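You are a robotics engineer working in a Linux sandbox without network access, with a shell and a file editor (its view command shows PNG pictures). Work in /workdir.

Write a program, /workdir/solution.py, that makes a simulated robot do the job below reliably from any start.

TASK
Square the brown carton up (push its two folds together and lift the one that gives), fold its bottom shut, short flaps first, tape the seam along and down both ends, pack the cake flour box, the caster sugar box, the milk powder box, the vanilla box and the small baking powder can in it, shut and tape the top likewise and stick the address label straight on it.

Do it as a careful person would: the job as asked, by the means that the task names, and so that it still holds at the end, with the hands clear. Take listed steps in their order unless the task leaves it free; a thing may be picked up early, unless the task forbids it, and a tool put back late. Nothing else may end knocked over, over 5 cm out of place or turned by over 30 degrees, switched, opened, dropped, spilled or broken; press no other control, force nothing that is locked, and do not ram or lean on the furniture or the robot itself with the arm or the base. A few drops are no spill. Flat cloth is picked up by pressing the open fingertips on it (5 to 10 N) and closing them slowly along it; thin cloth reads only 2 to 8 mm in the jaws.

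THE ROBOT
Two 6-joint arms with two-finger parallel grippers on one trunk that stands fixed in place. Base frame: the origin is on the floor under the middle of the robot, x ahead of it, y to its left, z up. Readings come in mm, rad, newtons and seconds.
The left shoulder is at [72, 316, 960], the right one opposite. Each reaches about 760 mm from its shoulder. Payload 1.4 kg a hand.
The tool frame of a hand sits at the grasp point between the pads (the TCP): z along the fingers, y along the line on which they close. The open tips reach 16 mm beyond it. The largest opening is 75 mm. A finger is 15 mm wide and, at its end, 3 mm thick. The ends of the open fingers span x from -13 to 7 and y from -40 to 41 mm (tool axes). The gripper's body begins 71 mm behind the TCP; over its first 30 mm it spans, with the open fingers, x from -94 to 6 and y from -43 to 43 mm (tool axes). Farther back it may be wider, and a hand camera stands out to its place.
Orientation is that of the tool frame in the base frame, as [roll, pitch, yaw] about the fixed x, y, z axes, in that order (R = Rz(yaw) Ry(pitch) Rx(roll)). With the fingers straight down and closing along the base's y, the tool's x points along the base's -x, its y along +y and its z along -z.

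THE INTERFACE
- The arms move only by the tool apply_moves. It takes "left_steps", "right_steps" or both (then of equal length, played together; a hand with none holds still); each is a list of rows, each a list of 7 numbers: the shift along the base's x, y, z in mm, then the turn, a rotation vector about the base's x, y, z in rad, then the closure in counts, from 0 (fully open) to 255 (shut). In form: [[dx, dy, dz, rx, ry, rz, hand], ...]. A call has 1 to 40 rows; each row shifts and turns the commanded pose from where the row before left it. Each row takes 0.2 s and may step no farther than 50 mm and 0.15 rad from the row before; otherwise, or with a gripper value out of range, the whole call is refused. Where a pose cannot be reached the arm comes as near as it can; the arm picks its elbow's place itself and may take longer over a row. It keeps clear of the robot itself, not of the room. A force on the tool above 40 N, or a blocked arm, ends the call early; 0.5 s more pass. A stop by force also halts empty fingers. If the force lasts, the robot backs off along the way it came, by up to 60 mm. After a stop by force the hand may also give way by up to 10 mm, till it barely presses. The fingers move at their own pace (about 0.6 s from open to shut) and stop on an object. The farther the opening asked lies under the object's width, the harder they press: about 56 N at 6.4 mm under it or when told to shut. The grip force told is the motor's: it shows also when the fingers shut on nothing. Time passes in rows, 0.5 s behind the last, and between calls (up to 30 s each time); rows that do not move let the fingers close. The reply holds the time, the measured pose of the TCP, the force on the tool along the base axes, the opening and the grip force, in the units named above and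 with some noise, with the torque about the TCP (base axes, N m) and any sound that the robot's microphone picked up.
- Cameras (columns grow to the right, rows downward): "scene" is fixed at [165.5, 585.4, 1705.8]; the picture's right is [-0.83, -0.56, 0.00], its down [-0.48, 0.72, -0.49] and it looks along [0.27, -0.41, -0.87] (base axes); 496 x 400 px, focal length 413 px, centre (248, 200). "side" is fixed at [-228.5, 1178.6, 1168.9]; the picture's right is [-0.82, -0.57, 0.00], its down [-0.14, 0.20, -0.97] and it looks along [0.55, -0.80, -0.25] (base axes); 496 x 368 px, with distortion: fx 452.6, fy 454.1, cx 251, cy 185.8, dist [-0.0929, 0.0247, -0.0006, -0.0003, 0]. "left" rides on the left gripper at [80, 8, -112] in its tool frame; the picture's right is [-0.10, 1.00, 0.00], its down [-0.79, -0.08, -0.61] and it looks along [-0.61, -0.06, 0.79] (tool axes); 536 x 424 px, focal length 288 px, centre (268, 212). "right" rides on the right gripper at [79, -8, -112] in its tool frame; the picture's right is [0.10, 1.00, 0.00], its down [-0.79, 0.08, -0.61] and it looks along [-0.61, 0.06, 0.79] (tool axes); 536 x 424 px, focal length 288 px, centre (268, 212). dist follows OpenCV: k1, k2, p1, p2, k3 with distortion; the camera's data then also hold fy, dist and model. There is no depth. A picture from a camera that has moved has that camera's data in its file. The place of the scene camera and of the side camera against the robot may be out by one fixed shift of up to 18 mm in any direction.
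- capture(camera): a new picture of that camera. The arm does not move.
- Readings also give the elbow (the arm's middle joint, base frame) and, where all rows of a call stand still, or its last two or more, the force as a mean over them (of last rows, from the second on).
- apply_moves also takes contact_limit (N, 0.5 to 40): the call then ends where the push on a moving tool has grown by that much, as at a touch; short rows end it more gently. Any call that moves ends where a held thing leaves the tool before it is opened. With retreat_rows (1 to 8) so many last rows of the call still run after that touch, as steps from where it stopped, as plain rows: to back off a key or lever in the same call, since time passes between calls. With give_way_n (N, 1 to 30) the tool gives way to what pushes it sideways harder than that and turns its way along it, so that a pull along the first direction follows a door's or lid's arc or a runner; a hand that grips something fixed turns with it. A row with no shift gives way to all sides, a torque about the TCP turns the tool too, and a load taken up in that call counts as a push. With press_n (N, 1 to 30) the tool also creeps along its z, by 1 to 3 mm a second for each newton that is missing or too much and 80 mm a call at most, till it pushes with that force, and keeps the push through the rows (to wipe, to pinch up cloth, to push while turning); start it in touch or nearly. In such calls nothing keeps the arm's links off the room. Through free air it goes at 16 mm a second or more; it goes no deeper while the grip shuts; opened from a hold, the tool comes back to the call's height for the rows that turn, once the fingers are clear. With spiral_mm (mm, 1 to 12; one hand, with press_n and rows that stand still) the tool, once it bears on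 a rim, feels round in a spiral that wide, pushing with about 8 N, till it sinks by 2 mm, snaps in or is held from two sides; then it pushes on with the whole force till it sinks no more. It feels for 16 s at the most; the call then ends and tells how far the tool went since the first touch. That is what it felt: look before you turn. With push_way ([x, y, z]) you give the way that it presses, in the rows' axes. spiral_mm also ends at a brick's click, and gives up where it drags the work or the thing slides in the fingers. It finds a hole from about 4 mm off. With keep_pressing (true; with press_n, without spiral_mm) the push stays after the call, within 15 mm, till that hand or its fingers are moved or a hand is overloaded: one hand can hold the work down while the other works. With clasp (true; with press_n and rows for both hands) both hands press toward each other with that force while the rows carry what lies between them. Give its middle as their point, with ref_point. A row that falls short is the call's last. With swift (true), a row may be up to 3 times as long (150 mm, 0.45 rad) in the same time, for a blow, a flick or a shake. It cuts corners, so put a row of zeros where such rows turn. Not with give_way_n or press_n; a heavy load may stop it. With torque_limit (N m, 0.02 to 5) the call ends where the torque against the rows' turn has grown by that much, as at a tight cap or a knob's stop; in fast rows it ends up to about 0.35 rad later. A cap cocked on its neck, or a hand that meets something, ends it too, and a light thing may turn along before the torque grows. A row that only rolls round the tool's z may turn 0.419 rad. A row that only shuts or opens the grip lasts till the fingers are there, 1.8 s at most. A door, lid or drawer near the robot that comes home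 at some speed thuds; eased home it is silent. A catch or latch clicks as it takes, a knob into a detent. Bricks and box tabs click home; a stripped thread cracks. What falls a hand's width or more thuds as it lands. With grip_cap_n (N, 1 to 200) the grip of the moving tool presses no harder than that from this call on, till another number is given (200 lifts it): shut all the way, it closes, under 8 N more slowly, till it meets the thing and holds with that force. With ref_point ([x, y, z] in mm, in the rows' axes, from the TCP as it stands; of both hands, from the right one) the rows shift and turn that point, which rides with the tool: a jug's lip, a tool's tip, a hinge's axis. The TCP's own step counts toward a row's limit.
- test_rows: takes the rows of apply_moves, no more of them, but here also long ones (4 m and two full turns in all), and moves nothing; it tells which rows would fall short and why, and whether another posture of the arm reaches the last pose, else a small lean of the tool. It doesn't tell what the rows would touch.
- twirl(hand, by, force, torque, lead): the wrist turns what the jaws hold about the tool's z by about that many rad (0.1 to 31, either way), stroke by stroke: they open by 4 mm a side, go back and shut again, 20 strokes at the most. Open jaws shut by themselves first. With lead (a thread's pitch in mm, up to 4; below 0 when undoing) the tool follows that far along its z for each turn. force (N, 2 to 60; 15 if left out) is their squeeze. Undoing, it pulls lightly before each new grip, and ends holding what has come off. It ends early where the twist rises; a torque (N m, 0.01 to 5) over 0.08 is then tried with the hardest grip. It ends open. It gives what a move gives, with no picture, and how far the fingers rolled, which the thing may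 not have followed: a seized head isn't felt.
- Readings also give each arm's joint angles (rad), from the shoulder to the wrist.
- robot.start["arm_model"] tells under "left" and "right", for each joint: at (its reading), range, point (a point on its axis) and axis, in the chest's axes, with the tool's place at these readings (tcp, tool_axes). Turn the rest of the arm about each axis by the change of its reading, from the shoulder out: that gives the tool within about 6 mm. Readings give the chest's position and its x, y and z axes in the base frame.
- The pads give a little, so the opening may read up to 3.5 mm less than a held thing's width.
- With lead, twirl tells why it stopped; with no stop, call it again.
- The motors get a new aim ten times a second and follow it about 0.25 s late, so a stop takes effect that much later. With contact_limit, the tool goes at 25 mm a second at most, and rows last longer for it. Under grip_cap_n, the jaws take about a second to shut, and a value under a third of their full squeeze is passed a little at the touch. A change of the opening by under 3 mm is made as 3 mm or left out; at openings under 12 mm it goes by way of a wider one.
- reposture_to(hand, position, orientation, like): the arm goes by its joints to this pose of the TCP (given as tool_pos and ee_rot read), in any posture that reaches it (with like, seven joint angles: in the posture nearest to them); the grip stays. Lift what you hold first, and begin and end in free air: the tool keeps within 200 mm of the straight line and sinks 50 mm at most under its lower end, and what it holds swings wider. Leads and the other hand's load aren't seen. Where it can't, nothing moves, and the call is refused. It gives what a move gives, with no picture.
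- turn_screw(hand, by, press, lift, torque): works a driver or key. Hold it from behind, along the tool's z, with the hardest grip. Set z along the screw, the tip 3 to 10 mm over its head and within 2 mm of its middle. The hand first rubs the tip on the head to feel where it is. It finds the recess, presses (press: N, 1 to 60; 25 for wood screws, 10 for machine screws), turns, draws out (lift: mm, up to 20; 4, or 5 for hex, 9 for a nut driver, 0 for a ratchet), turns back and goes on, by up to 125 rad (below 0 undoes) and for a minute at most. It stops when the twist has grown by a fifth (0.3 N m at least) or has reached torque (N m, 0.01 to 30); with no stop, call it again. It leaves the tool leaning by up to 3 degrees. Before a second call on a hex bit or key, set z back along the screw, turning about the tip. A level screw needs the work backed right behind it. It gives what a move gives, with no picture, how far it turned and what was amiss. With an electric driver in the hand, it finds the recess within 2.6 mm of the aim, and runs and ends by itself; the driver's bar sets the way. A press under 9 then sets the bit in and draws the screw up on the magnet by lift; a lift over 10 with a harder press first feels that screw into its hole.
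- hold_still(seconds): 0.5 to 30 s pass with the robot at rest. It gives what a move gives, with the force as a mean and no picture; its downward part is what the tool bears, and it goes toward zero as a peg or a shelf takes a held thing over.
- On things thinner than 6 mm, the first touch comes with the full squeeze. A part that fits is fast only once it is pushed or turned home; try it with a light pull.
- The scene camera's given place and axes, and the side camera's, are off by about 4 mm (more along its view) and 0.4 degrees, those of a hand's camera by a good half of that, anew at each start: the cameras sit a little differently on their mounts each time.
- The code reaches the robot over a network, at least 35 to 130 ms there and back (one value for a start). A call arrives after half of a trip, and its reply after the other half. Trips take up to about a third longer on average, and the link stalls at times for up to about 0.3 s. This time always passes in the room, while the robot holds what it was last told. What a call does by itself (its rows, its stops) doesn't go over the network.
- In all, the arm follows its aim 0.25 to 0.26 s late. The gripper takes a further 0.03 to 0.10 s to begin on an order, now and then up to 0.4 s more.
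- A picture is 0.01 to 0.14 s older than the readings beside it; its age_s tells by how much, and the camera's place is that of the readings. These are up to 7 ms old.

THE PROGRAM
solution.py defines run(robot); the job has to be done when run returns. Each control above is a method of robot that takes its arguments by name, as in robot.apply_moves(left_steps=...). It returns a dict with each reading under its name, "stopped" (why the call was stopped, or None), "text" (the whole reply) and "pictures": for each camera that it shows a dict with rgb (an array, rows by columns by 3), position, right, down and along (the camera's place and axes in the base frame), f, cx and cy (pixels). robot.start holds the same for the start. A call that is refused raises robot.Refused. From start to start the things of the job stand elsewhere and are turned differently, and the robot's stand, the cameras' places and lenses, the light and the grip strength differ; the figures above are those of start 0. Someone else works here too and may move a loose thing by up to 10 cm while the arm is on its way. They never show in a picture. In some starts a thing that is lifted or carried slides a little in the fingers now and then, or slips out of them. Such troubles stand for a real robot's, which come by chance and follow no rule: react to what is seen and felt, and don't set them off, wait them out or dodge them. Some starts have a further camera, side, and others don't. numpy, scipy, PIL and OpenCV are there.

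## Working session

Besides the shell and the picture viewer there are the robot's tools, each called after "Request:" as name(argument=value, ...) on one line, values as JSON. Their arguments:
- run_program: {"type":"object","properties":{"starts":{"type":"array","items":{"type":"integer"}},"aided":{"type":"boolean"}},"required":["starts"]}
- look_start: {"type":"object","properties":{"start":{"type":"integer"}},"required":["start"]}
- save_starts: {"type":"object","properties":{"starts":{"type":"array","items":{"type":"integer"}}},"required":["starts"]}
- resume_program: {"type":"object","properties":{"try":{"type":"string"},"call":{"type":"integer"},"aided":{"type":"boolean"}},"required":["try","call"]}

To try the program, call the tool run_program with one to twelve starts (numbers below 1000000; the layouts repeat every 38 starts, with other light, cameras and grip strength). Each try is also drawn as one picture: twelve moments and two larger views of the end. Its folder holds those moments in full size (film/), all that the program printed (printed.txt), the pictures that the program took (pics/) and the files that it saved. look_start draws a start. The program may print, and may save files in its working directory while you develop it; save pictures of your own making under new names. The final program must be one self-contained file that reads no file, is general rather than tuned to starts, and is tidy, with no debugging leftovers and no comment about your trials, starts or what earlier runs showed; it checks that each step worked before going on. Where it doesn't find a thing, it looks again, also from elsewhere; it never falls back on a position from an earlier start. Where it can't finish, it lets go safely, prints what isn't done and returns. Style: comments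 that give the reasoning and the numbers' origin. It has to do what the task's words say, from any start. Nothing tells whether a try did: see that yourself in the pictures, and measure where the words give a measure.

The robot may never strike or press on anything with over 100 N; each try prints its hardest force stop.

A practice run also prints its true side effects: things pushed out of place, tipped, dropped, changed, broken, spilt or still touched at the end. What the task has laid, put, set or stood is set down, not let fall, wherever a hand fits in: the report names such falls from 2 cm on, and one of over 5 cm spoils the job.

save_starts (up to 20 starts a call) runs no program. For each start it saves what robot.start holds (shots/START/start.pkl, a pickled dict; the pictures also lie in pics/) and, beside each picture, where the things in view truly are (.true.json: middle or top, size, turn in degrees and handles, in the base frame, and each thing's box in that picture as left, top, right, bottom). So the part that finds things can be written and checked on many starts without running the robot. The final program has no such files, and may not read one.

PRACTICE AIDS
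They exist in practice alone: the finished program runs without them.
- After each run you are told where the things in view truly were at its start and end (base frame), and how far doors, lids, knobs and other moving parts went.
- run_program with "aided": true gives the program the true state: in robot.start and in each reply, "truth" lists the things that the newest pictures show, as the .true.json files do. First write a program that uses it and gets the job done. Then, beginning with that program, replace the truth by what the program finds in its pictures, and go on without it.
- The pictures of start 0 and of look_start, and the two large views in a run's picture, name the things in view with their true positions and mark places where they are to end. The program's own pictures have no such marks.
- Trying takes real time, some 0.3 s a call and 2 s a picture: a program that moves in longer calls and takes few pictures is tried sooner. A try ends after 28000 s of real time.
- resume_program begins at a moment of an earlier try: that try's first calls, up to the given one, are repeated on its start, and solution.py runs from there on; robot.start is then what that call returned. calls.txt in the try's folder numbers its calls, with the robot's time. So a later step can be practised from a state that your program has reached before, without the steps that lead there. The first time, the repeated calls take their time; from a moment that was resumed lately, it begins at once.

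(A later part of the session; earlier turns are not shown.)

```bash
cd /workdir; cat src/j_tape.py src/k_move.py
```

```text
# ----------------------------------------------------------------------------------------------
# Taping. The left hand holds the carton while the gun comes up the right end and along the seam.
# The left end is out of the gun's reach, so the carton is turned round for a second strip.
# ----------------------------------------------------------------------------------------------
GUN_WEIGHT = 4.3    # N, as the arm reads it; it acts 10 mm ahead of the gun's middle
GUN_BALLS = np.vstack([rod(HANDLE - 62 * X, HANDLE + 58 * X, 16, 6), rod(ROLL, ROLL, 60, 1), rod((100, -30, 0), (100, -30, 0), 32, 1),
                       rod(ROLLER - 16 * Z, ROLLER + 16 * Z, 14, 3)])
GUN_JAWS = 50


def grip_gun(job, grasp):
    arm = job.arm[RIGHT]
    arm.grip = jaws(GUN_JAWS)
    job.approach({RIGHT: shifted(grasp, 70 * Z)}, TAPE_GUN)
    job.lead(RIGHT, shifted(grasp, 30 * Z), wait=1)
    job.settle(RIGHT, tries=2)
    job.lead(RIGHT, grasp, speed=80, wait=1)
    job.grip({RIGHT: SHUT}, wait=5)
    require(18 < arm.width < 25, "the fingers missed the gun's handle")


def release_gun(job, gun):
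    job.grip({RIGHT: jaws(GUN_JAWS)}, wait=3)
    job.arm[RIGHT].held = None
    job.shift(RIGHT, 80 * Z)
    return job.locate(TAPE_GUN, gun, hands=[RIGHT])


def gun_slide(gun, goal):
    """The gun's places on its way to the goal, turning about the roll."""
    turn, start, end = azimuth(gun.R.T @ goal.R[:, 0]), gun.p + gun.R @ ROLL, goal.p + goal.R @ ROLL
    places = [(start + share * (end - start), rot(Z, share * turn) @ gun.R) for share in np.linspace(0, 1, 7)]
    return [gun.at(roll - R @ ROLL, R) for roll, R in places]


def slide_gun(job, goal):
    gun = job.things[TAPE_GUN]
    grip_gun(job, gun_pivot_grasp(gun))
    job.lead(RIGHT, *map(gun_pivot_grasp, gun_slide(gun, goal)[1:]), speed=80, wait=2)
    require(gun_lies_at(release_gun(job, goal), goal), "the gun did not come along")


def gun_lies_at(gun, goal):
    return np.linalg.norm((gun.p - goal.p)[:2]) < 18 and abs(azimuth(gun.R.T @ goal.R[:, 0])) < 8


def ready_gun(job):
    """As the gun lies, the wrist cannot take it the way round that taping needs: turn it, and well out of the carton's way."""
    gun, board, feeder = job.things[TAPE_GUN], job.things["board"], job.things[LABEL_FEEDER].boxes()
    places = []
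    for turn, ahead, right in product(range(-30, -76, -5), range(-30, 61, 15), range(0, 81, 10)):
        R = rot(Z, turn) @ gun.R
        goal = gun.at(gun.p + gun.R @ (ROLL + vec(ahead, -right, 0)) - R @ ROLL, R)
        way = np.vstack([carried(GUN_BALLS, place.p, place.R) for place in gun_slide(gun, goal)[2:]])
        on_board = np.abs((goal.p + R @ ROLLER - board.p) @ board.R)[:2] < (165, 135)
        if on_board.all() and gaps(way, feeder)[0] > 6:
            places.append((goal, (80 - right) / 300 - turn / 1000))
    grasps = Work(lambda goal: [{RIGHT: shifted(grasp(goal), height * Z)} for grasp in (gun_grasp, gun_pivot_grasp) for height in (0, 75)],
                  touches=(TAPE_GUN, "board", "table"), width=GUN_JAWS)
    job.gun_rest = job.best_place([grasps], places)
    slide_gun(job, job.gun_rest)


def have_gun(job, hold):
    arm, job.hold = job.arm[RIGHT], hold
    arm.load, arm.touch, arm.held = (GUN_WEIGHT, hold[0] + hold[1] @ (10 * X)), hold[0] + hold[1] @ ROLLER, carried(GUN_BALLS, *hold)


def take_gun(job):
    grip_gun(job, gun_grasp(job.things[TAPE_GUN]))
    have_gun(job, hold_of(job.forget(TAPE_GUN), job.arm[RIGHT].pose()))
    job.shift(RIGHT, 70 * Z, speed=60, wait=2)
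    job.confirm_hold()


def put_gun_down(job):
    arm, pose = job.arm[RIGHT], holding(job.gun_rest, job.hold)
    job.travel({RIGHT: shifted(pose, 70 * Z)})
    job.lead(RIGHT, shifted(pose, 14 * Z), wait=1)
    job.settle(RIGHT, tries=2)
    job.lead(RIGHT, shifted(pose, -2 * Z), speed=40, wait=1)
    arm.load = 0.0, 0 * Z
    job.lead(RIGHT, pose, speed=40, wait=1)
    release_gun(job, job.gun_rest)


STRADDLE = Work(lambda carton, lean: [{LEFT: astride(carton, height, lean)} for height in (0, 70)], (35, 42))
# The roller's way, as (along the seam, over the top, rake): to the end wall, up it, and round the corner in
# the air, since it would leap off the corner; then onto the top, along it, and up till the tape is cut.
TO_WALL, ON_WALL, UP_WALL = (-150, -52, -35), (-125, -52, -35), (-125, -27, -35)
ROUND_CORNER = (-127, -24, -35), (-138, -4, -30), (-132, 22, -15), (-100, 24, 5)
STRIP_END = 50
STRIP = Work(lambda carton: [{RIGHT: gun_grasp(gun_on(carton, *place))} for place in
                             (TO_WALL, UP_WALL, *ROUND_CORNER[2:], (STRIP_END, 10, 10), (STRIP_END - 12, 112, -20))], touches=(TAPE_GUN,))
TAPING = [STRADDLE, STRIP]


def hold_shut(job):
    """A fingertip on each long flap, 55 mm from its crease; the jaws close as the flaps go down."""
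    carton, arm, (lean,) = job.carton, job.arm[LEFT], job.choose(STRADDLE)
    rest = min((carton.flaps[UP, NEAR] + carton.flaps[UP, FAR]) / 2, 80)

    def stage(angle, force, above=0.0):
        return (*astride(carton, 55 * cosd(angle) + CARD * (sind(angle) - 1) + above, lean), -force * Z,
                jaws(2 * (FLAP - 55 * sind(angle) + CARD * cosd(angle))))

    arm.grip, arm.touch = OPEN, TOE
    job.approach({LEFT: stage(rest, 0, 34)[:2], RIGHT: job.arm[RIGHT].aim}, still=(RIGHT,))
    job.lead(LEFT, stage(rest, 0), speed=60, wait=1)
    job.lead(LEFT, *(stage(rest + share * (90 - rest), 14 * share * sind(rest + share * (90 - rest))) for share in np.linspace(0.2, 1, 5)),
             stage(90, 17), speed=30, wait=2)
    job.note(CARTON, carton.folded(near=90, far=90, left=90, right=90))
    require(arm.point(TOE)[2] < carton.top[2] + 7, "the long flaps did not go down")


def run_strip(job):
    carton, left, right = job.carton, job.arm[LEFT], job.arm[RIGHT]
    aside = 0.0

    def roller(place, inward=0.0, down=0.0):
        return *holding(gun_on(carton, *place, aside), job.hold), inward * carton.along - down * Z

    def braced(force):
        return *left.aim, -17 * Z - force * carton.along

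    job.travel({RIGHT: roller(TO_WALL)[:2]})
    job.settle(RIGHT, tries=2)
    # The tape takes on a wall from 4.5 N and on the top from 3 N.
    job.follow({RIGHT: [roller(ON_WALL), roller(ON_WALL, 6)], LEFT: [braced(0), braced(3)]}, speed=40, wait=2)
    job.lead(RIGHT, roller(UP_WALL, 6, -0.5), speed=40, wait=1)
    job.follow({RIGHT: [roller(place) for place in ROUND_CORNER], LEFT: [braced(0)] * 4}, speed=60, wait=1)
    job.settle(RIGHT, tries=1)
    job.lead(RIGHT, roller((-100, 6, 5)), speed=40, wait=1)
    job.lead(RIGHT, roller((-100, 10, 5), 0, 5), speed=40, wait=1)
    for along in (-60, -15, STRIP_END):
        if along == STRIP_END:
            # By now the tape holds the flaps, and the left hand is in the gun's way.
            job.lead(LEFT, (*left.aim, 0 * Z), shifted(left.aim, 40 * (Z + carton.along)), speed=100)
            job.travel({LEFT: PARKED[LEFT]})
        aside -= 0.7 * (right.point(right.touch) - carton.top) @ carton.away
        job.lead(RIGHT, roller((along, 10, 10), 1, 5), speed=60, wait=1)
    job.lead(RIGHT, *(roller(place) for place in ((STRIP_END, 12, 10), (STRIP_END, 46, 0), (STRIP_END - 12, 112, -20))), speed=100, wait=1)


def tape_right_half(job):
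    arrange(job, TAPING)
    job.attempt("take the tape gun", lambda: take_gun(job), lambda: job.locate(TAPE_GUN, hands=[RIGHT]))
    try:
        hold_shut(job)
        run_strip(job)
    except Trouble:
        job.withdraw()
        raise
    finally:
        put_gun_down(job)
    job.locate(CARTON)
    require(min(job.carton.flaps[UP, NEAR], job.carton.flaps[UP, FAR]) > 82, "the tape does not hold the flaps")


def tape_seam(job, next_works):
    def look_again():
        job.locate(CARTON)

    job.attempt("tape the seam", lambda: tape_right_half(job), look_again)
    turn_carton(job, job.standing_place(TAPING + next_works, job.carton), 180)
    job.attempt("tape the seam's other half", lambda: tape_right_half(job), look_again)
# ----------------------------------------------------------------------------------------------
# Moving the erect carton with two fingertips: sliding it, turning it round, and turning it over.
# ----------------------------------------------------------------------------------------------
POKE_TURNS = [pointing(tilt, toward, roll) for tilt in range(0, 61, 15) for toward in range(0, 360 if tilt else 1, 30) for roll in range(0, 360, 30)]


def pokes(job, hand, spots):
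    """The smoothest run of poses that keeps a fingertip on the spots (point, normal, carton), for as many as can be reached."""
    fixed, layers, total, last = job.room.boxes(but=(CARTON,)), [], None, None
    for p, normal, carton in spots:
        options, boxes = [], fixed + carton.boxes()
        for pose in (touching(p, normal, R) for R in POKE_TURNS if R[:, 2] @ normal < 0.1):
            q, room = joints_for(hand, *pose, job.arm[hand].offset)
            if room > 0.1 and (last is None or np.linalg.norm(last - q * JOINT_LEVER, axis=1).min() < 260):
                # The farther from the touch, the more room is asked for.
                balls = arm_balls(hand, q, 0)
                far = np.linalg.norm(balls[:, :3] - p, axis=1)
                gap = gaps((balls + np.outer(np.minimum(0.12 * far, 16), (0, 0, 0, 1)))[far > 26], boxes).min()
                if gap > 0:
                    options.append((pose, q * JOINT_LEVER, 60 * max(0, 0.4 - room) + 6 * max(0, 4 - gap)))
        if not options:
            break
        poses, postures, costs = zip(*options)
        sums = np.zeros((len(poses), 1)) if last is None else total + (cdist(postures, last) / 20) ** 2
        total, last = sums.min(1) + costs, np.array(postures)
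        layers.append((poses, sums.argmin(1)))
    way, k = [], layers and total.argmin()
    for poses, before in reversed(layers):
        way.insert(0, poses[k])
        k = before[k]
    return way


def push_along(job, states, spot, force, slack):
    """Take the carton through these states by two opposite fingertips; spot(carton) is the right one's (point, normal).

    Returns the plan, cut short where an arm's reach ends, as (states, stage(k, gap, force)).
    """
    spots = {RIGHT: [(*spot(state), state) for state in states]}
    spots[LEFT] = [(state.p + (p - state.p) * [-1, -1, 1], -normal, state) for p, normal, state in spots[RIGHT]]
    ways = {hand: pokes(job, hand, spots[hand]) for hand in SIDE}
    count = min(map(len, ways.values()))

    def stage(k, gap, push=0.0):
        return {hand: (*shifted(ways[hand][k], gap * spots[hand][k][1]), -push * spots[hand][k][1]) for hand in SIDE}

    def act():
        for arm in job.arm.values():
            arm.grip, arm.touch = SHUT, TIP
        job.approach({hand: pose[:2] for hand, pose in stage(0, 20).items()})
        job.lead_both(stage(0, -slack), speed=40, wait=1)
        job.lead_both(*(stage(k, -slack, force) for k in range(count)), speed=60, wait=2)
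        job.lead_both(stage(count - 1, 0), stage(count - 1, 22), speed=50)
        job.locate(CARTON, states[count - 1])

    return count, act


def on_the_way(carton, goal, turn, count):
    return [carton.put(*(carton.p + share * (goal.p - carton.p))[:2], azimuth(carton.along) + share * turn) for share in np.linspace(0, 1, count)]


def slide_carton(job, goal):
    """Clasp it by the middles of its end walls, and drag it."""
    states = on_the_way(job.carton, goal, azimuth(goal.along) - azimuth(job.carton.along), 4)
    count, act = push_along(job, states, lambda state: (state.p - (LONG / 2 + CARD) * state.along + 5 * Z, -state.along), 7, 4)
    require(count > 1, "the fingers cannot get at the carton's ends")
    act()


def turning_stroke(job, goal, most):
    """Push two opposite walls near their ends: that turns the carton anticlockwise about its middle."""
    carton, plans = job.carton, []
    for wall in WALLS:
        def spot(state, wall=wall):
            middle, normal, _, width = state.wall(wall)
            return middle + CARD * normal + (width / 2 - 22) * cross(Z, normal) + 22 * Z, normal

        # The right fingertip can follow its spot from the side near the robot round to the far side.
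        start = azimuth(spot(carton)[0] - carton.p)
        turn = min(most, (-28 if wall in SIDE else -2) - start)
        if start > -135 and turn > 5:
            states = on_the_way(carton, goal, turn, int(turn / 14) + 2)
            count, act = push_along(job, states, spot, 0, 0)
            plans.append((turn * (count - 1) / (len(states) - 1), act))
    turn, act = max(plans, key=lambda plan: plan[0], default=(0, None))
    require(turn > 5, "the fingers cannot get at the carton's corners")
    act()


def turn_carton(job, goal, about):
    """Turn the carton anticlockwise, by about so many degrees, till its seam lies as the goal's does."""
    def missing():
        return (azimuth(goal.along) + 180 - azimuth(job.carton.along) + 45) % 360 - 45

    for _ in range(6):
        if missing() < 9:
            return job.note(CARTON, job.carton.ends_swapped())
        job.attempt("turn the carton round", lambda: turning_stroke(job, goal, missing()), lambda: job.locate(CARTON), lambda: missing() < 9)
    raise Trouble("could not turn the carton round")


def arrange(job, works):
    """See to it that the carton stands where these works can be done."""
    for _ in range(2):
        if not job.suits(works, job.carton) and job.rigid:
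            slide_carton(job, job.standing_place(works, job.carton))


def clasp_stages(carton, tilts, heights, gap):
    """Both fingertips 42 mm under the carton's middle, and lifted by so much."""
    return [{hand: end_clasp(hand, carton.p + (height - 42) * Z, carton.along, gap, tilt) for hand, tilt in zip(SIDE, tilts)} for height in heights]


CLASP_TILTS = ((20, 34), (20, 45), (34, 34), (10, 45))
CLASP = Work(lambda carton, tilts: clasp_stages(carton, tilts, (0,), 24) + clasp_stages(carton, tilts, (87,), 0), CLASP_TILTS)
UNCLASP = Work(lambda carton, tilts: clasp_stages(carton, tilts, (89,), 24) + clasp_stages(carton, tilts, (158,), 0), CLASP_TILTS)


def turn_over(job):
    """Lifted by two fingertips under its centre of gravity, the carton swings over between them by itself."""
    arrange(job, [CLASP])
    carton = job.carton
    after = carton.at(carton.p, rot(carton.along, 180) @ carton.R).faces_swapped().resting()
    goal = job.standing_place([UNCLASP, *OPENING, *PACKING], after, range(100, 131, 5))
    (tilts,) = job.choose(Work(lambda state, tilts: CLASP.stages(state, tilts) + UNCLASP.stages(goal, tilts), CLASP_TILTS))
    # 4 mm off the middle toward the robot, so that it tips away from the robot.
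    start, end = carton.p - 4 * carton.away, goal.p + 12 * goal.away

    def stage(share, away, height, gap=-3.0, force=5.0):
        along = rot(Z, min(share / 0.6, 1) * (azimuth(goal.along) - azimuth(carton.along))) @ carton.along
        p = vec(*(start + share * (end - start))[:2], TABLE + height) + away * cross(along, Z)
        return {hand: (*end_clasp(hand, p, along, gap, tilt), force * (0.12 * Z - SIDE[hand] * along)) for hand, tilt in zip(SIDE, tilts)}

    low = carton.p[2] - 42 - TABLE
    for arm in job.arm.values():
        arm.grip, arm.touch = SHUT, TIP
    job.approach({hand: pose[:2] for hand, pose in stage(0, 0, low, 24).items()})
    job.lead_both(stage(0, 0, low, -5, 0), speed=40, wait=1)
    job.lead_both(stage(0, 0, low), speed=40, wait=2)
    job.lead_both(stage(0, 8, 112), speed=40)
    # Slowly, for nothing damps the swing. Its corners clear the table when the fingertips are 170 mm up.
    job.lead_both(stage(0.3, 0, 140), stage(0.6, -15, 170), speed=14, wait=8)
    job.note(CARTON, goal)
    for away, height in ((-22, 140), (-10, 118), (0, 99)):
        job.lead_both(stage(1, away, height), speed=25, wait=2)
    job.lead_both(stage(1, 0, 101, 0, 0), stage(1, 0, 101, 25, 0), speed=50)
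    job.locate(CARTON, goal)
```

```bash
cd /workdir; cat src/l_pack.py src/m_label.py src/z_run.py; cat lay.py mock.py build.py
```

```text
# ----------------------------------------------------------------------------------------------
# Packing. The hand is 200 mm long with its camera, so the flaps are first bent out of its way.
# ----------------------------------------------------------------------------------------------
def spreading(carton, hand, tilt, angle, gap=0.0, height=0.0, force=0.0):
    """The left fingertip inside the far flap, the right one inside the near flap."""
    wall = FAR if hand == LEFT else NEAR
    (crease, way, _), inward = carton.flap(wall, angle), -carton.wall(wall)[1]
    R = rot(cross(Z, inward), -10) @ from_the_end(hand, carton.along, tilt)
    return *touching(crease + 52 * way + gap * inward + height * Z, inward, R), -force * inward


SPREAD = {hand: Work(lambda carton, tilt, hand=hand: [{hand: spreading(carton, hand, tilt, 0, 15, 45)}, {hand: spreading(carton, hand, tilt, -22)}],
                     (33, 40)) for hand in SIDE}
SPLAY_TILTS = {LEFT: (12, 24), RIGHT: (26, 14, 38)}
SPLAY = {hand: Work(lambda carton, tilt, hand=hand: [{hand: shifted(short_flap_splay(carton, hand, 0, tilt, 24), 50 * Z)},
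                                                     {hand: short_flap_splay(carton, hand, -62, tilt)}], SPLAY_TILTS[hand]) for hand in SIDE}
OPENING = [*SPREAD.values(), *SPLAY.values()]


def spread_long_flaps(job):
    """Leaning in ever so little, they would jam the short flaps."""
    arrange(job, SPREAD.values())
    carton, tilts = job.carton, {hand: job.choose(SPREAD[hand])[0] for hand in SIDE}

    def stage(angle, *more):
        return {hand: spreading(carton, hand, tilts[hand], angle, *more) for hand in SIDE}

    for arm in job.arm.values():
        arm.grip, arm.touch = SHUT, TIP
    job.approach({hand: pose[:2] for hand, pose in stage(None, 15, 45).items()})
    job.lead_both(stage(None, 15), stage(None, 6), stage(-22, 0, 0, 6), speed=60, wait=2)
    job.pause(CREEP / 2)
    job.lead_both(stage(None, 4), stage(None, 8, 45), speed=70)
    job.locate(CARTON, carton.folded(near=-8, far=-8))
    require(max(job.carton.flaps[UP, NEAR], job.carton.flaps[UP, FAR]) < 1, "a long flap still leans in")


def splay_short_flaps(job):
    """Their stop is at 45 degrees, and they come back to 25; the soft arms are aimed well beyond."""
    arrange(job, SPLAY.values())
    carton, tilts = job.carton, {hand: job.choose(SPLAY[hand])[0] for hand in SIDE}

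    def stage(angle, gap=0.0, height=0.0):
        return {hand: shifted(short_flap_splay(carton, hand, angle, tilts[hand], gap), height * Z) for hand in SIDE}

    job.approach(stage(None, 24, 50))
    job.lead_both(stage(None, 20), *map(stage, np.linspace(0, -62, 8)), speed=90, wait=2)
    job.pause(CREEP / 2)
    job.lead_both(stage(-44), stage(-25), stage(-25, 25, 30), speed=90)
    job.locate(CARTON, carton.folded(left=-24, right=-24))
    require(max(job.carton.flaps[UP, hand] for hand in SIDE) < -14, "a short flap is still in the way")


# Where the goods go, in this order: along the seam, away from the robot, and over the carton's floor.
# The boxes lie lengthwise in two rows with room for a finger between them; the can stands on the flour.
SLOTS = {FLOUR: (-45, 36, 0), SUGAR: (-35, -37, 0), MILK: (59, -40, 0), VANILLA: (60, 40, 0), CAN: (-8, 38, 40)}
GOODS_GRIP = 16     # N: twenty times the heaviest box's weight, and gentle on card


def size_of(name):
    return GOODS[name].bulk[0].size


def slot(carton, name, lean=0.0):
    """A good in its place; leant, its top tips toward the carton's middle and it stands on its inner edge."""
    (along, away, height), size = SLOTS[name], size_of(name)
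    middle = carton.p + along * carton.along + away * carton.away + (height + size[2] / 2 + CARD - HIGH / 2) * Z
    edge, tip = np.sign(away) * size[1] / 2 * carton.away + size[2] / 2 * Z, rot(carton.along, -np.sign(away) * lean)
    return GOODS[name].at(middle - edge + tip @ edge, tip @ np.column_stack([carton.along, -carton.away, Z]))


def goods_grasp(good, pitch, offset):
    """Across the good's width, the tips 17 mm down; pitched, so that the hand's body rises clear of the right flap."""
    return good.p + good.R @ vec(offset, 0, good.bulk[0].size[2] / 2 - 1), good.R @ rot(Y, pitch) @ frame(-Z, x=X)


def lowering(carton, name, lean, pitch, offset, heights):
    good = slot(carton, name, lean)
    return [shifted(goods_grasp(good, pitch, offset), min(height, 185 - SLOTS[name][2]) * good.R[:, 2]) for height in heights]


PACKING = [Work(lambda carton, name=name: [{LEFT: pose} for pose in lowering(carton, name, 12, 25, 0, (0, 185))]) for name in SLOTS]


def way_in(job, name):
    """The lean, pitch and offset of the grasp that keep the hand farthest from the carton and what is in it."""
    boxes = job.carton.boxes() + [box for packed in job.packed for box in slot(job.carton, packed).boxes()]

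    def score(choice):
        poses = lowering(job.carton, name, *choice, (0, 25, 50, 80, 110, 185))
        gap = min(gaps(arm_balls(LEFT, joints_for(LEFT, *pose)[0], size_of(name)[1] + 6), boxes).min() for pose in poses[:-1])
        return min(gap, 8) - 0.05 * choice[0] - 0.1 * choice[2] + 300 * min(0, *(job.arm[LEFT].room(pose) - 0.05 for pose in poses))

    return max(product((10, 14, 18), range(30, 4, -5), (0,) if name == CAN else (0, 12, 22)), key=score)


def pack(job, name):
    arrange(job, [PACKING[list(SLOTS).index(name)]])
    arm, size, (lean, pitch, offset) = job.arm[LEFT], size_of(name), way_in(job, name)
    good = job.things[name]
    turns = range(0, 360, 20 if name == CAN else 180)
    grasps = [(shifted(goods_grasp(good.changed(vec(0, 0, 0, 0, 0, turn)), pitch, offset), 0 * Z), spare) for turn in turns for spare in (22, 14)]
    grasp, spare = max(grasps, key=lambda option: min(EASY, job.ease([{LEFT: shifted(option[0], height * Z)} for height in (0, 30, 70)],
                                                                     (name, "tray", "table"), size[1] + option[1])) + option[1] / 4)
    arm.grip = jaws(size[1] + spare)
    job.approach({LEFT: shifted(grasp, 60 * Z)}, name)
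    job.lead(LEFT, shifted(grasp, 32 * Z), wait=1)
    job.settle(LEFT, tries=2)
    job.lead(LEFT, grasp, speed=60, wait=1)
    job.grip({LEFT: SHUT}, wait=6, grip_cap_n=GOODS_GRIP)
    require(abs(arm.width + 1 - size[1]) < 4, "the fingers missed it")
    held = Box(*hold_of(job.forget(name), grasp), size)
    arm.held, arm.load = np.column_stack([held.corners(), np.full(8, 4)]), (size.prod() / 170000, held.p)
    job.shift(LEFT, 60 * Z, speed=100)
    high, low, down, clear = lowering(job.carton, name, lean, pitch, offset, (185, 25, -1, 175))
    job.approach({LEFT: high})
    job.lead(LEFT, low, speed=90, wait=1)
    job.settle(LEFT, tries=1)
    job.lead(LEFT, down, speed=40, wait=1)
    arm.held, arm.load = None, (0.0, 0 * Z)
    job.grip({LEFT: jaws(size[1] + 9)}, wait=3)
    job.lead(LEFT, clear, speed=100, grip_cap_n=200)
    job.packed.append(name)
    job.locate(CARTON)


def pack_goods(job):
    def look_again():
        job.locate(CARTON)

    job.attempt("spread the long flaps", lambda: spread_long_flaps(job), look_again)
    job.attempt("splay the short flaps", lambda: splay_short_flaps(job), look_again)
    for name in SLOTS:
        job.attempt(f"pack the {name}", lambda: pack(job, name), lambda: job.locate(name, hands=[LEFT]))
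# ----------------------------------------------------------------------------------------------
# The label. As the leaflet shows it: lengthwise on one long flap, centred, from the edge to the seam.
# ----------------------------------------------------------------------------------------------
LABEL_LENGTH, LABEL_BITE = 114.0, 12.0    # deeper than that, the jaws would catch the feeder's peel bar


def label_pinch(label, skew, pitch):
    """The jaws over and under the label's free end."""
    return with_point(label.p + label.R @ vec(LABEL_BITE - LABEL_LENGTH / 2, 0, 1), label.R @ rot(Z, skew) @ rot(Y, pitch) @ frame(X, y=Z))


def label_place(carton):
    """On the long flap to the right, its free end toward the robot."""
    along = carton.along * np.sign(carton.along[0])
    return LABEL.at(carton.top + 36 * cross(along, Z), np.column_stack([along, cross(Z, along), Z]))


def laying(carton, hold, back, height):
    """The hand with the label's far end dipped by 25 degrees, the pinched end so far back from its place and over it."""
    place = label_place(carton)
    R = place.R @ rot(Y, 25) @ hold.T
    return with_point(place.p + place.R @ vec(LABEL_BITE - LABEL_LENGTH / 2 - back, 0, height), R)


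def label_press(carton, tilt, along, height):
    place = label_place(carton)
    return touching(place.p + place.R @ vec(along, 0, height), Z, pointing(tilt, azimuth(place.p - vec(60, -300, 0))))


# The far end touches first; then the hand comes down on an arc about it, opens a little and draws back.
LAYING_ARC = (-18, 85), (-16, 52), (-7, 35), (-2, 20), (0, 6)
DRAWING_BACK = (12, 9), (40, 10), (60, 50)


def stick_label(job):
    label, arm = job.locate(ADDRESS, hands=[RIGHT]), job.arm[RIGHT]
    pinching = Work(lambda thing, skew, pitch: [{RIGHT: shifted(label_pinch(thing, skew, pitch), by)} for by in
                                                (0 * Z, -42 * thing.R @ rot(Z, skew) @ X, 100 * Z - 30 * thing.R[:, 0])],
                    (15, 8, 0), (35, 45, 55), touches=(ADDRESS, LABEL_FEEDER), width=36)
    skew, pitch = job.choose(pinching, label)
    pinch, way = label_pinch(label, skew, pitch), label.R @ rot(Z, skew) @ X
    hold = pinch[1].T @ label.R
    laying_work = Work(lambda carton: [{RIGHT: laying(carton, hold, *place)} for place in LAYING_ARC[::4] + DRAWING_BACK[1:]])
    pressing = Work(lambda carton, tilt: [{RIGHT: label_press(carton, tilt, along, height)} for along, height in ((-45, 0), (45, 0), (0, 40))], (20, 32, 44))
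    if not job.suits([laying_work, pressing], job.carton):
        goal = job.standing_place([laying_work, pressing], job.carton, range(25, 81, 5))
        turn_carton(job, goal, 100)
    carton = job.carton
    arm.grip = jaws(36)
    job.approach({RIGHT: shifted(pinch, -42 * way)}, ADDRESS)
    job.lead(RIGHT, pinch, speed=40, wait=1)
    job.grip({RIGHT: SHUT}, wait=5)
    require(arm.width < 2, "the fingers caught the feeder")
    job.forget(ADDRESS)
    arm.held = carried(np.array(list(product((-50, 0, 50), (-30, 30), (-8,), (16.0,)))), *hold_of(label, pinch))
    job.lead(RIGHT, *(shifted(pinch, height * Z - back * way) for height, back in ((12, 10), (52, 30), (100, 30))), speed=35)
    job.travel({RIGHT: laying(carton, hold, *LAYING_ARC[0])})
    job.settle(RIGHT, tries=2)
    job.lead(RIGHT, *(laying(carton, hold, *place) for place in LAYING_ARC[1:]), speed=30, wait=1)
    job.grip({RIGHT: jaws(10)}, wait=4)
    arm.held = None
    job.lead(RIGHT, *(laying(carton, hold, *place) for place in DRAWING_BACK), speed=30)
    (tilt,) = job.choose(pressing)
    arm.grip, arm.touch = SHUT, TIP
    job.approach({RIGHT: label_press(carton, tilt, 0, 40)})
    for along in (38, 0, -38):
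        job.lead(RIGHT, *((*label_press(carton, tilt, along, height), -force * Z) for height, force in ((15, 0), (-2, 0), (-2, 7))), speed=40, wait=3)
        job.lead(RIGHT, (*label_press(carton, tilt, along, 0), 0 * Z), label_press(carton, tilt, along, 15), speed=60)
    job.lead(RIGHT, label_press(carton, tilt, -38, 40))
    job.locate(CARTON)
# ----------------------------------------------------------------------------------------------
# The job from beginning to end.
# ----------------------------------------------------------------------------------------------
def get_gun_ready(job):
    job.attempt("turn the tape gun", lambda: ready_gun(job), lambda: job.locate(TAPE_GUN, hands=[RIGHT]))


def erect_carton(job):
    job.attempt("square the carton up", lambda: square_up(job), lambda: find_lying(job, job.carton.skew), lambda: is_square(job.carton))


def stand_carton(job):
    job.attempt("stand the carton up", lambda: stand_up(job), lambda: job.locate(CARTON))


def shut_bottom(job):
    fold_shut(job, 166)


def tape_bottom(job):
    tape_seam(job, [CLASP])
    job.rigid = True


def set_upright(job):
    job.attempt("turn the carton over", lambda: turn_over(job), lambda: job.locate(CARTON))


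def shut_top(job):
    arrange(job, [*SHUTTING, HOLD_SHORT_FLAPS, *TAPING])
    fold_shut(job, 140)


def tape_top(job):
    tape_seam(job, [])


def label_top(job):
    stick_label(job)


def put_gun_back(job):
    job.attempt("put the tape gun back", lambda: slide_gun(job, job.gun_home), lambda: job.locate(TAPE_GUN, hands=[RIGHT]),
                lambda: gun_lies_at(job.things[TAPE_GUN], job.gun_home))


STEPS = [("finding the things", look_round), ("readying the tape gun", get_gun_ready), ("squaring the carton up", erect_carton),
         ("standing it up", stand_carton), ("folding the bottom shut", shut_bottom), ("taping the bottom", tape_bottom),
         ("turning the carton over", set_upright), ("packing", pack_goods), ("folding the top shut", shut_top),
         ("taping the top", tape_top), ("sticking the label on", label_top), ("putting the tape gun back", put_gun_back)]


def run(robot):
    job = Job(robot)
    for k, (_, step) in enumerate(STEPS):
        try:
            step(job)
        except Trouble as trouble:
            print(f"Stopped: {trouble}. Not done: {', '.join(name for name, _ in STEPS[k:])}.")
            break
    job.withdraw()
    job.travel(PARKED)
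from ds import *
LE={**pickle.load(open('/workdir/v/lay0.pkl','rb')),**pickle.load(open('/workdir/v/lay1.pkl','rb'))}
def layout(s):
    T=TT.truth(s); th={}; l,e=LE[s]
    th['leaflet']=LEAFLET.at(l.p,l.R); th['edge']=TABLE_EDGE.at(e.p,np.eye(3))
    i=T.get('brown carton'); 
    if i: m,yaw=vec(*i['centre']),i['yaw']
    else:
        i=T['brown carton inside']; yaw=i['yaw']; m=vec(*i['top'])-rot(Z,yaw+90)@vec(-44.5,0,0)
    u=rot(Z,yaw+90)@X; m=m-75*cross(Z,u); th['carton']=flat(m[0],m[1],yaw+90)
    l=T['address label']; p,G=vec(*l['centre'][:2],0),rot(Z,l['yaw']+90)
    for n,k,o in (('label',LABEL,(0,0)),('feeder',FEEDER,(30.5,0)),('gun',GUN,(89,147)),('board',BOARD,(85,72))): th[n]=k.at(p+G@vec(*o,k.p[2]),G)
    for n,k in GOODS.items():
        t=T.get('small '+n if n==CAN else n)
        if t: th[n]=k.at(vec(*t['centre']),rot(Z,t['yaw']))
    t=T.get('white goods tray') or dict(T['cake flour box'],centre=[*np.mean([th[n].p[:2] for n in GOODS if n in th],0),746]); th['tray']=TRAY.at(vec(*t['centre']),rot(Z,t['yaw']))
    return th
def plot(th,size=(300,220),extra=[]):
    im=np.full((size[1],size[0],3),255,np.uint8); k=size[0]/1400
    px=lambda p:np.int32(np.column_stack([size[0]/2-k*p[:,1],size[1]-k*p[:,0]]))
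    for n,t in list(th.items())+extra:
        col={'c':(40,100,170),'l':(0,0,0),'g':(0,0,255),'e':(0,160,0)}.get(n[0],(160,100,0))
        for b in t.boxes(): cv2.polylines(im,[cv2.convexHull(px(b.corners()))],True,col,1)
    for h in (300,-300): cv2.circle(im,tuple(int(v) for v in px(np.array([[60,h,0.]]))[0]),int(525*k),(200,200,200),1)
    return im
if __name__=='__main__':
    from montage import montage
    ims=[]
    for s in range(38):
        im=plot(layout(s)); cv2.putText(im,str(s),(4,16),0,.55,(0,0,0),1); ims.append(im)
    cv2.imwrite('v/a.png',montage(ims,6,1))
# dry run on a layout: the arms go exactly where they are aimed and things are where they are expected
import sys,time,traceback,pickle
from lay import *
import sol
class Link:
    def __init__(s,n): s.start=pickle.load(open(f'/workdir/shots/{n}/start.pkl','rb')); s.t=0; s.n=0
    def hold_still(s,seconds): s.t+=seconds
VERB=len(sys.argv)>2 and sys.argv[2]=='v'
class Mock(Job):
    def send(s,rows,**k):
        for h in rows:
            a=s.arm[h]; a.q=a.reading_for(a.aim); a.read_pose=pose_at(h,a.q); a.width=75*(1-a.grip/255)
            if a.held is not None and h==LEFT: a.width=s.w
        s.link.t+=.2*len(rows[h])+.6; s.link.n+=1
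    def settle(s,*a,**k): pass
    def look(s,h): s.pics+=1
    def confirm(s,n,*h): s.pics+=len(h)
    def locate(s,name,*g,hands=SIDE):
        g=g[0] if g else s.things[name]; s.note(name,g); s.pictures(g.p+20*Z,[h for h in hands if s.arm[h].held is None]); return g
    def choose(s,work,thing=None):
        e,c=s.best_choice(work,thing or s.carton); s.eases.append((round(e),sys._getframe(1).f_code.co_name.replace('<dictcomp>',sys._getframe(2).f_code.co_name),c)); return c
    def follow(s,paths,*a,**k):
        for i in range(len(next(iter(paths.values())))):
            B={h:(arm.balls(joints_for(h,*paths[h][i][:2])[0]) if h in paths else arm.balls()) for h,arm in s.arm.items()}
            f=sys._getframe(1)
            while f.f_code.co_name in('lead','lead_both','shift','travel','approach','pictures','locate'): f=f.f_back
            w={'l|r':apartness(B[LEFT],B[RIGHT])-20}
            for h in paths:
                for n,b in s.room.things.items():
                    if n not in(CARTON,'table') and n not in GOODS and not(n in(TAPE_GUN,'board') and 'gun' in f.f_code.co_name) and not(n in(ADDRESS,LABEL_FEEDER) and 'label' in f.f_code.co_name) and not(n=='tray' and f.f_code.co_name=='pack'): w[h[0]+'|'+n]=gaps(B[h],b).min()
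            for n,v in w.items():
                if v<2: key=f.f_code.co_name+':'+n; s.near[key]=min(s.near.get(key,9),round(v))
        return Job.follow(s,paths,*a,**k)
    def attempt(s,what,step,*a,**k): step()
sol.require=lambda g,t:None if g or 'cannot get' not in t else (_ for _ in ()).throw(Trouble(t))
def dry(n,upto=99):
    j=Mock(Link(n)); j.pics=0; j.w=40; j.eases=[]; j.near={}; th=layout(n); j.table_edge=th.pop('edge').p[0]; t0=time.time()
    for k,t in th.items(): j.note({'gun':TAPE_GUN,'label':ADDRESS,'feeder':LABEL_FEEDER}.get(k,k),t)
    j.gun_home=j.things[TAPE_GUN]
    for h in SIDE: j.arm[h].aim=survey_pose(h,*SURVEY[-1])
    out=[]
    for name,step in STEPS[1:upto]:
        t=time.time()
        try: step(j)
        except Trouble as e: out.append('FAIL %s: %s @%s'%(step.__name__,e,[f.name for f in traceback.extract_tb(sys.exc_info()[2]) if f.name not in('<lambda>','attempt','dry')][1:])); break
        c=j.carton; s='%.0f,%.0f,%.0f'%(*c.p[:2],azimuth(c.along))
        if VERB: print(step.__name__,s,'%.0fs'%(time.time()-t),j.link.n,j.link.t)
        if step.__name__ in('erect_carton','stand_carton','set_upright','shut_top','label_top'): out.append(s)
    print(n,'e%.0f'%j.table_edge,*out,'| low',*['%s%s=%d'%(f,'' if not VERB else c,e) for e,f,c in j.eases if e<6 or VERB],'| near',*['%s=%d'%k for k in j.near.items()],'| %.0fs'%(time.time()-t0),*([j.link.n,j.link.t,j.pics] if VERB else []),flush=True)
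    return j
if __name__=='__main__':
    for n in eval(sys.argv[1]): dry(n)
import glob,sys
src='\n\n'.join(open(f).read().rstrip('\n')+'\n' for f in sorted(glob.glob('/workdir/src/*.py')))
open('/workdir/sol.py','w').write(src)
if len(sys.argv)>1: open('/workdir/solution.py','w').write(src)
```

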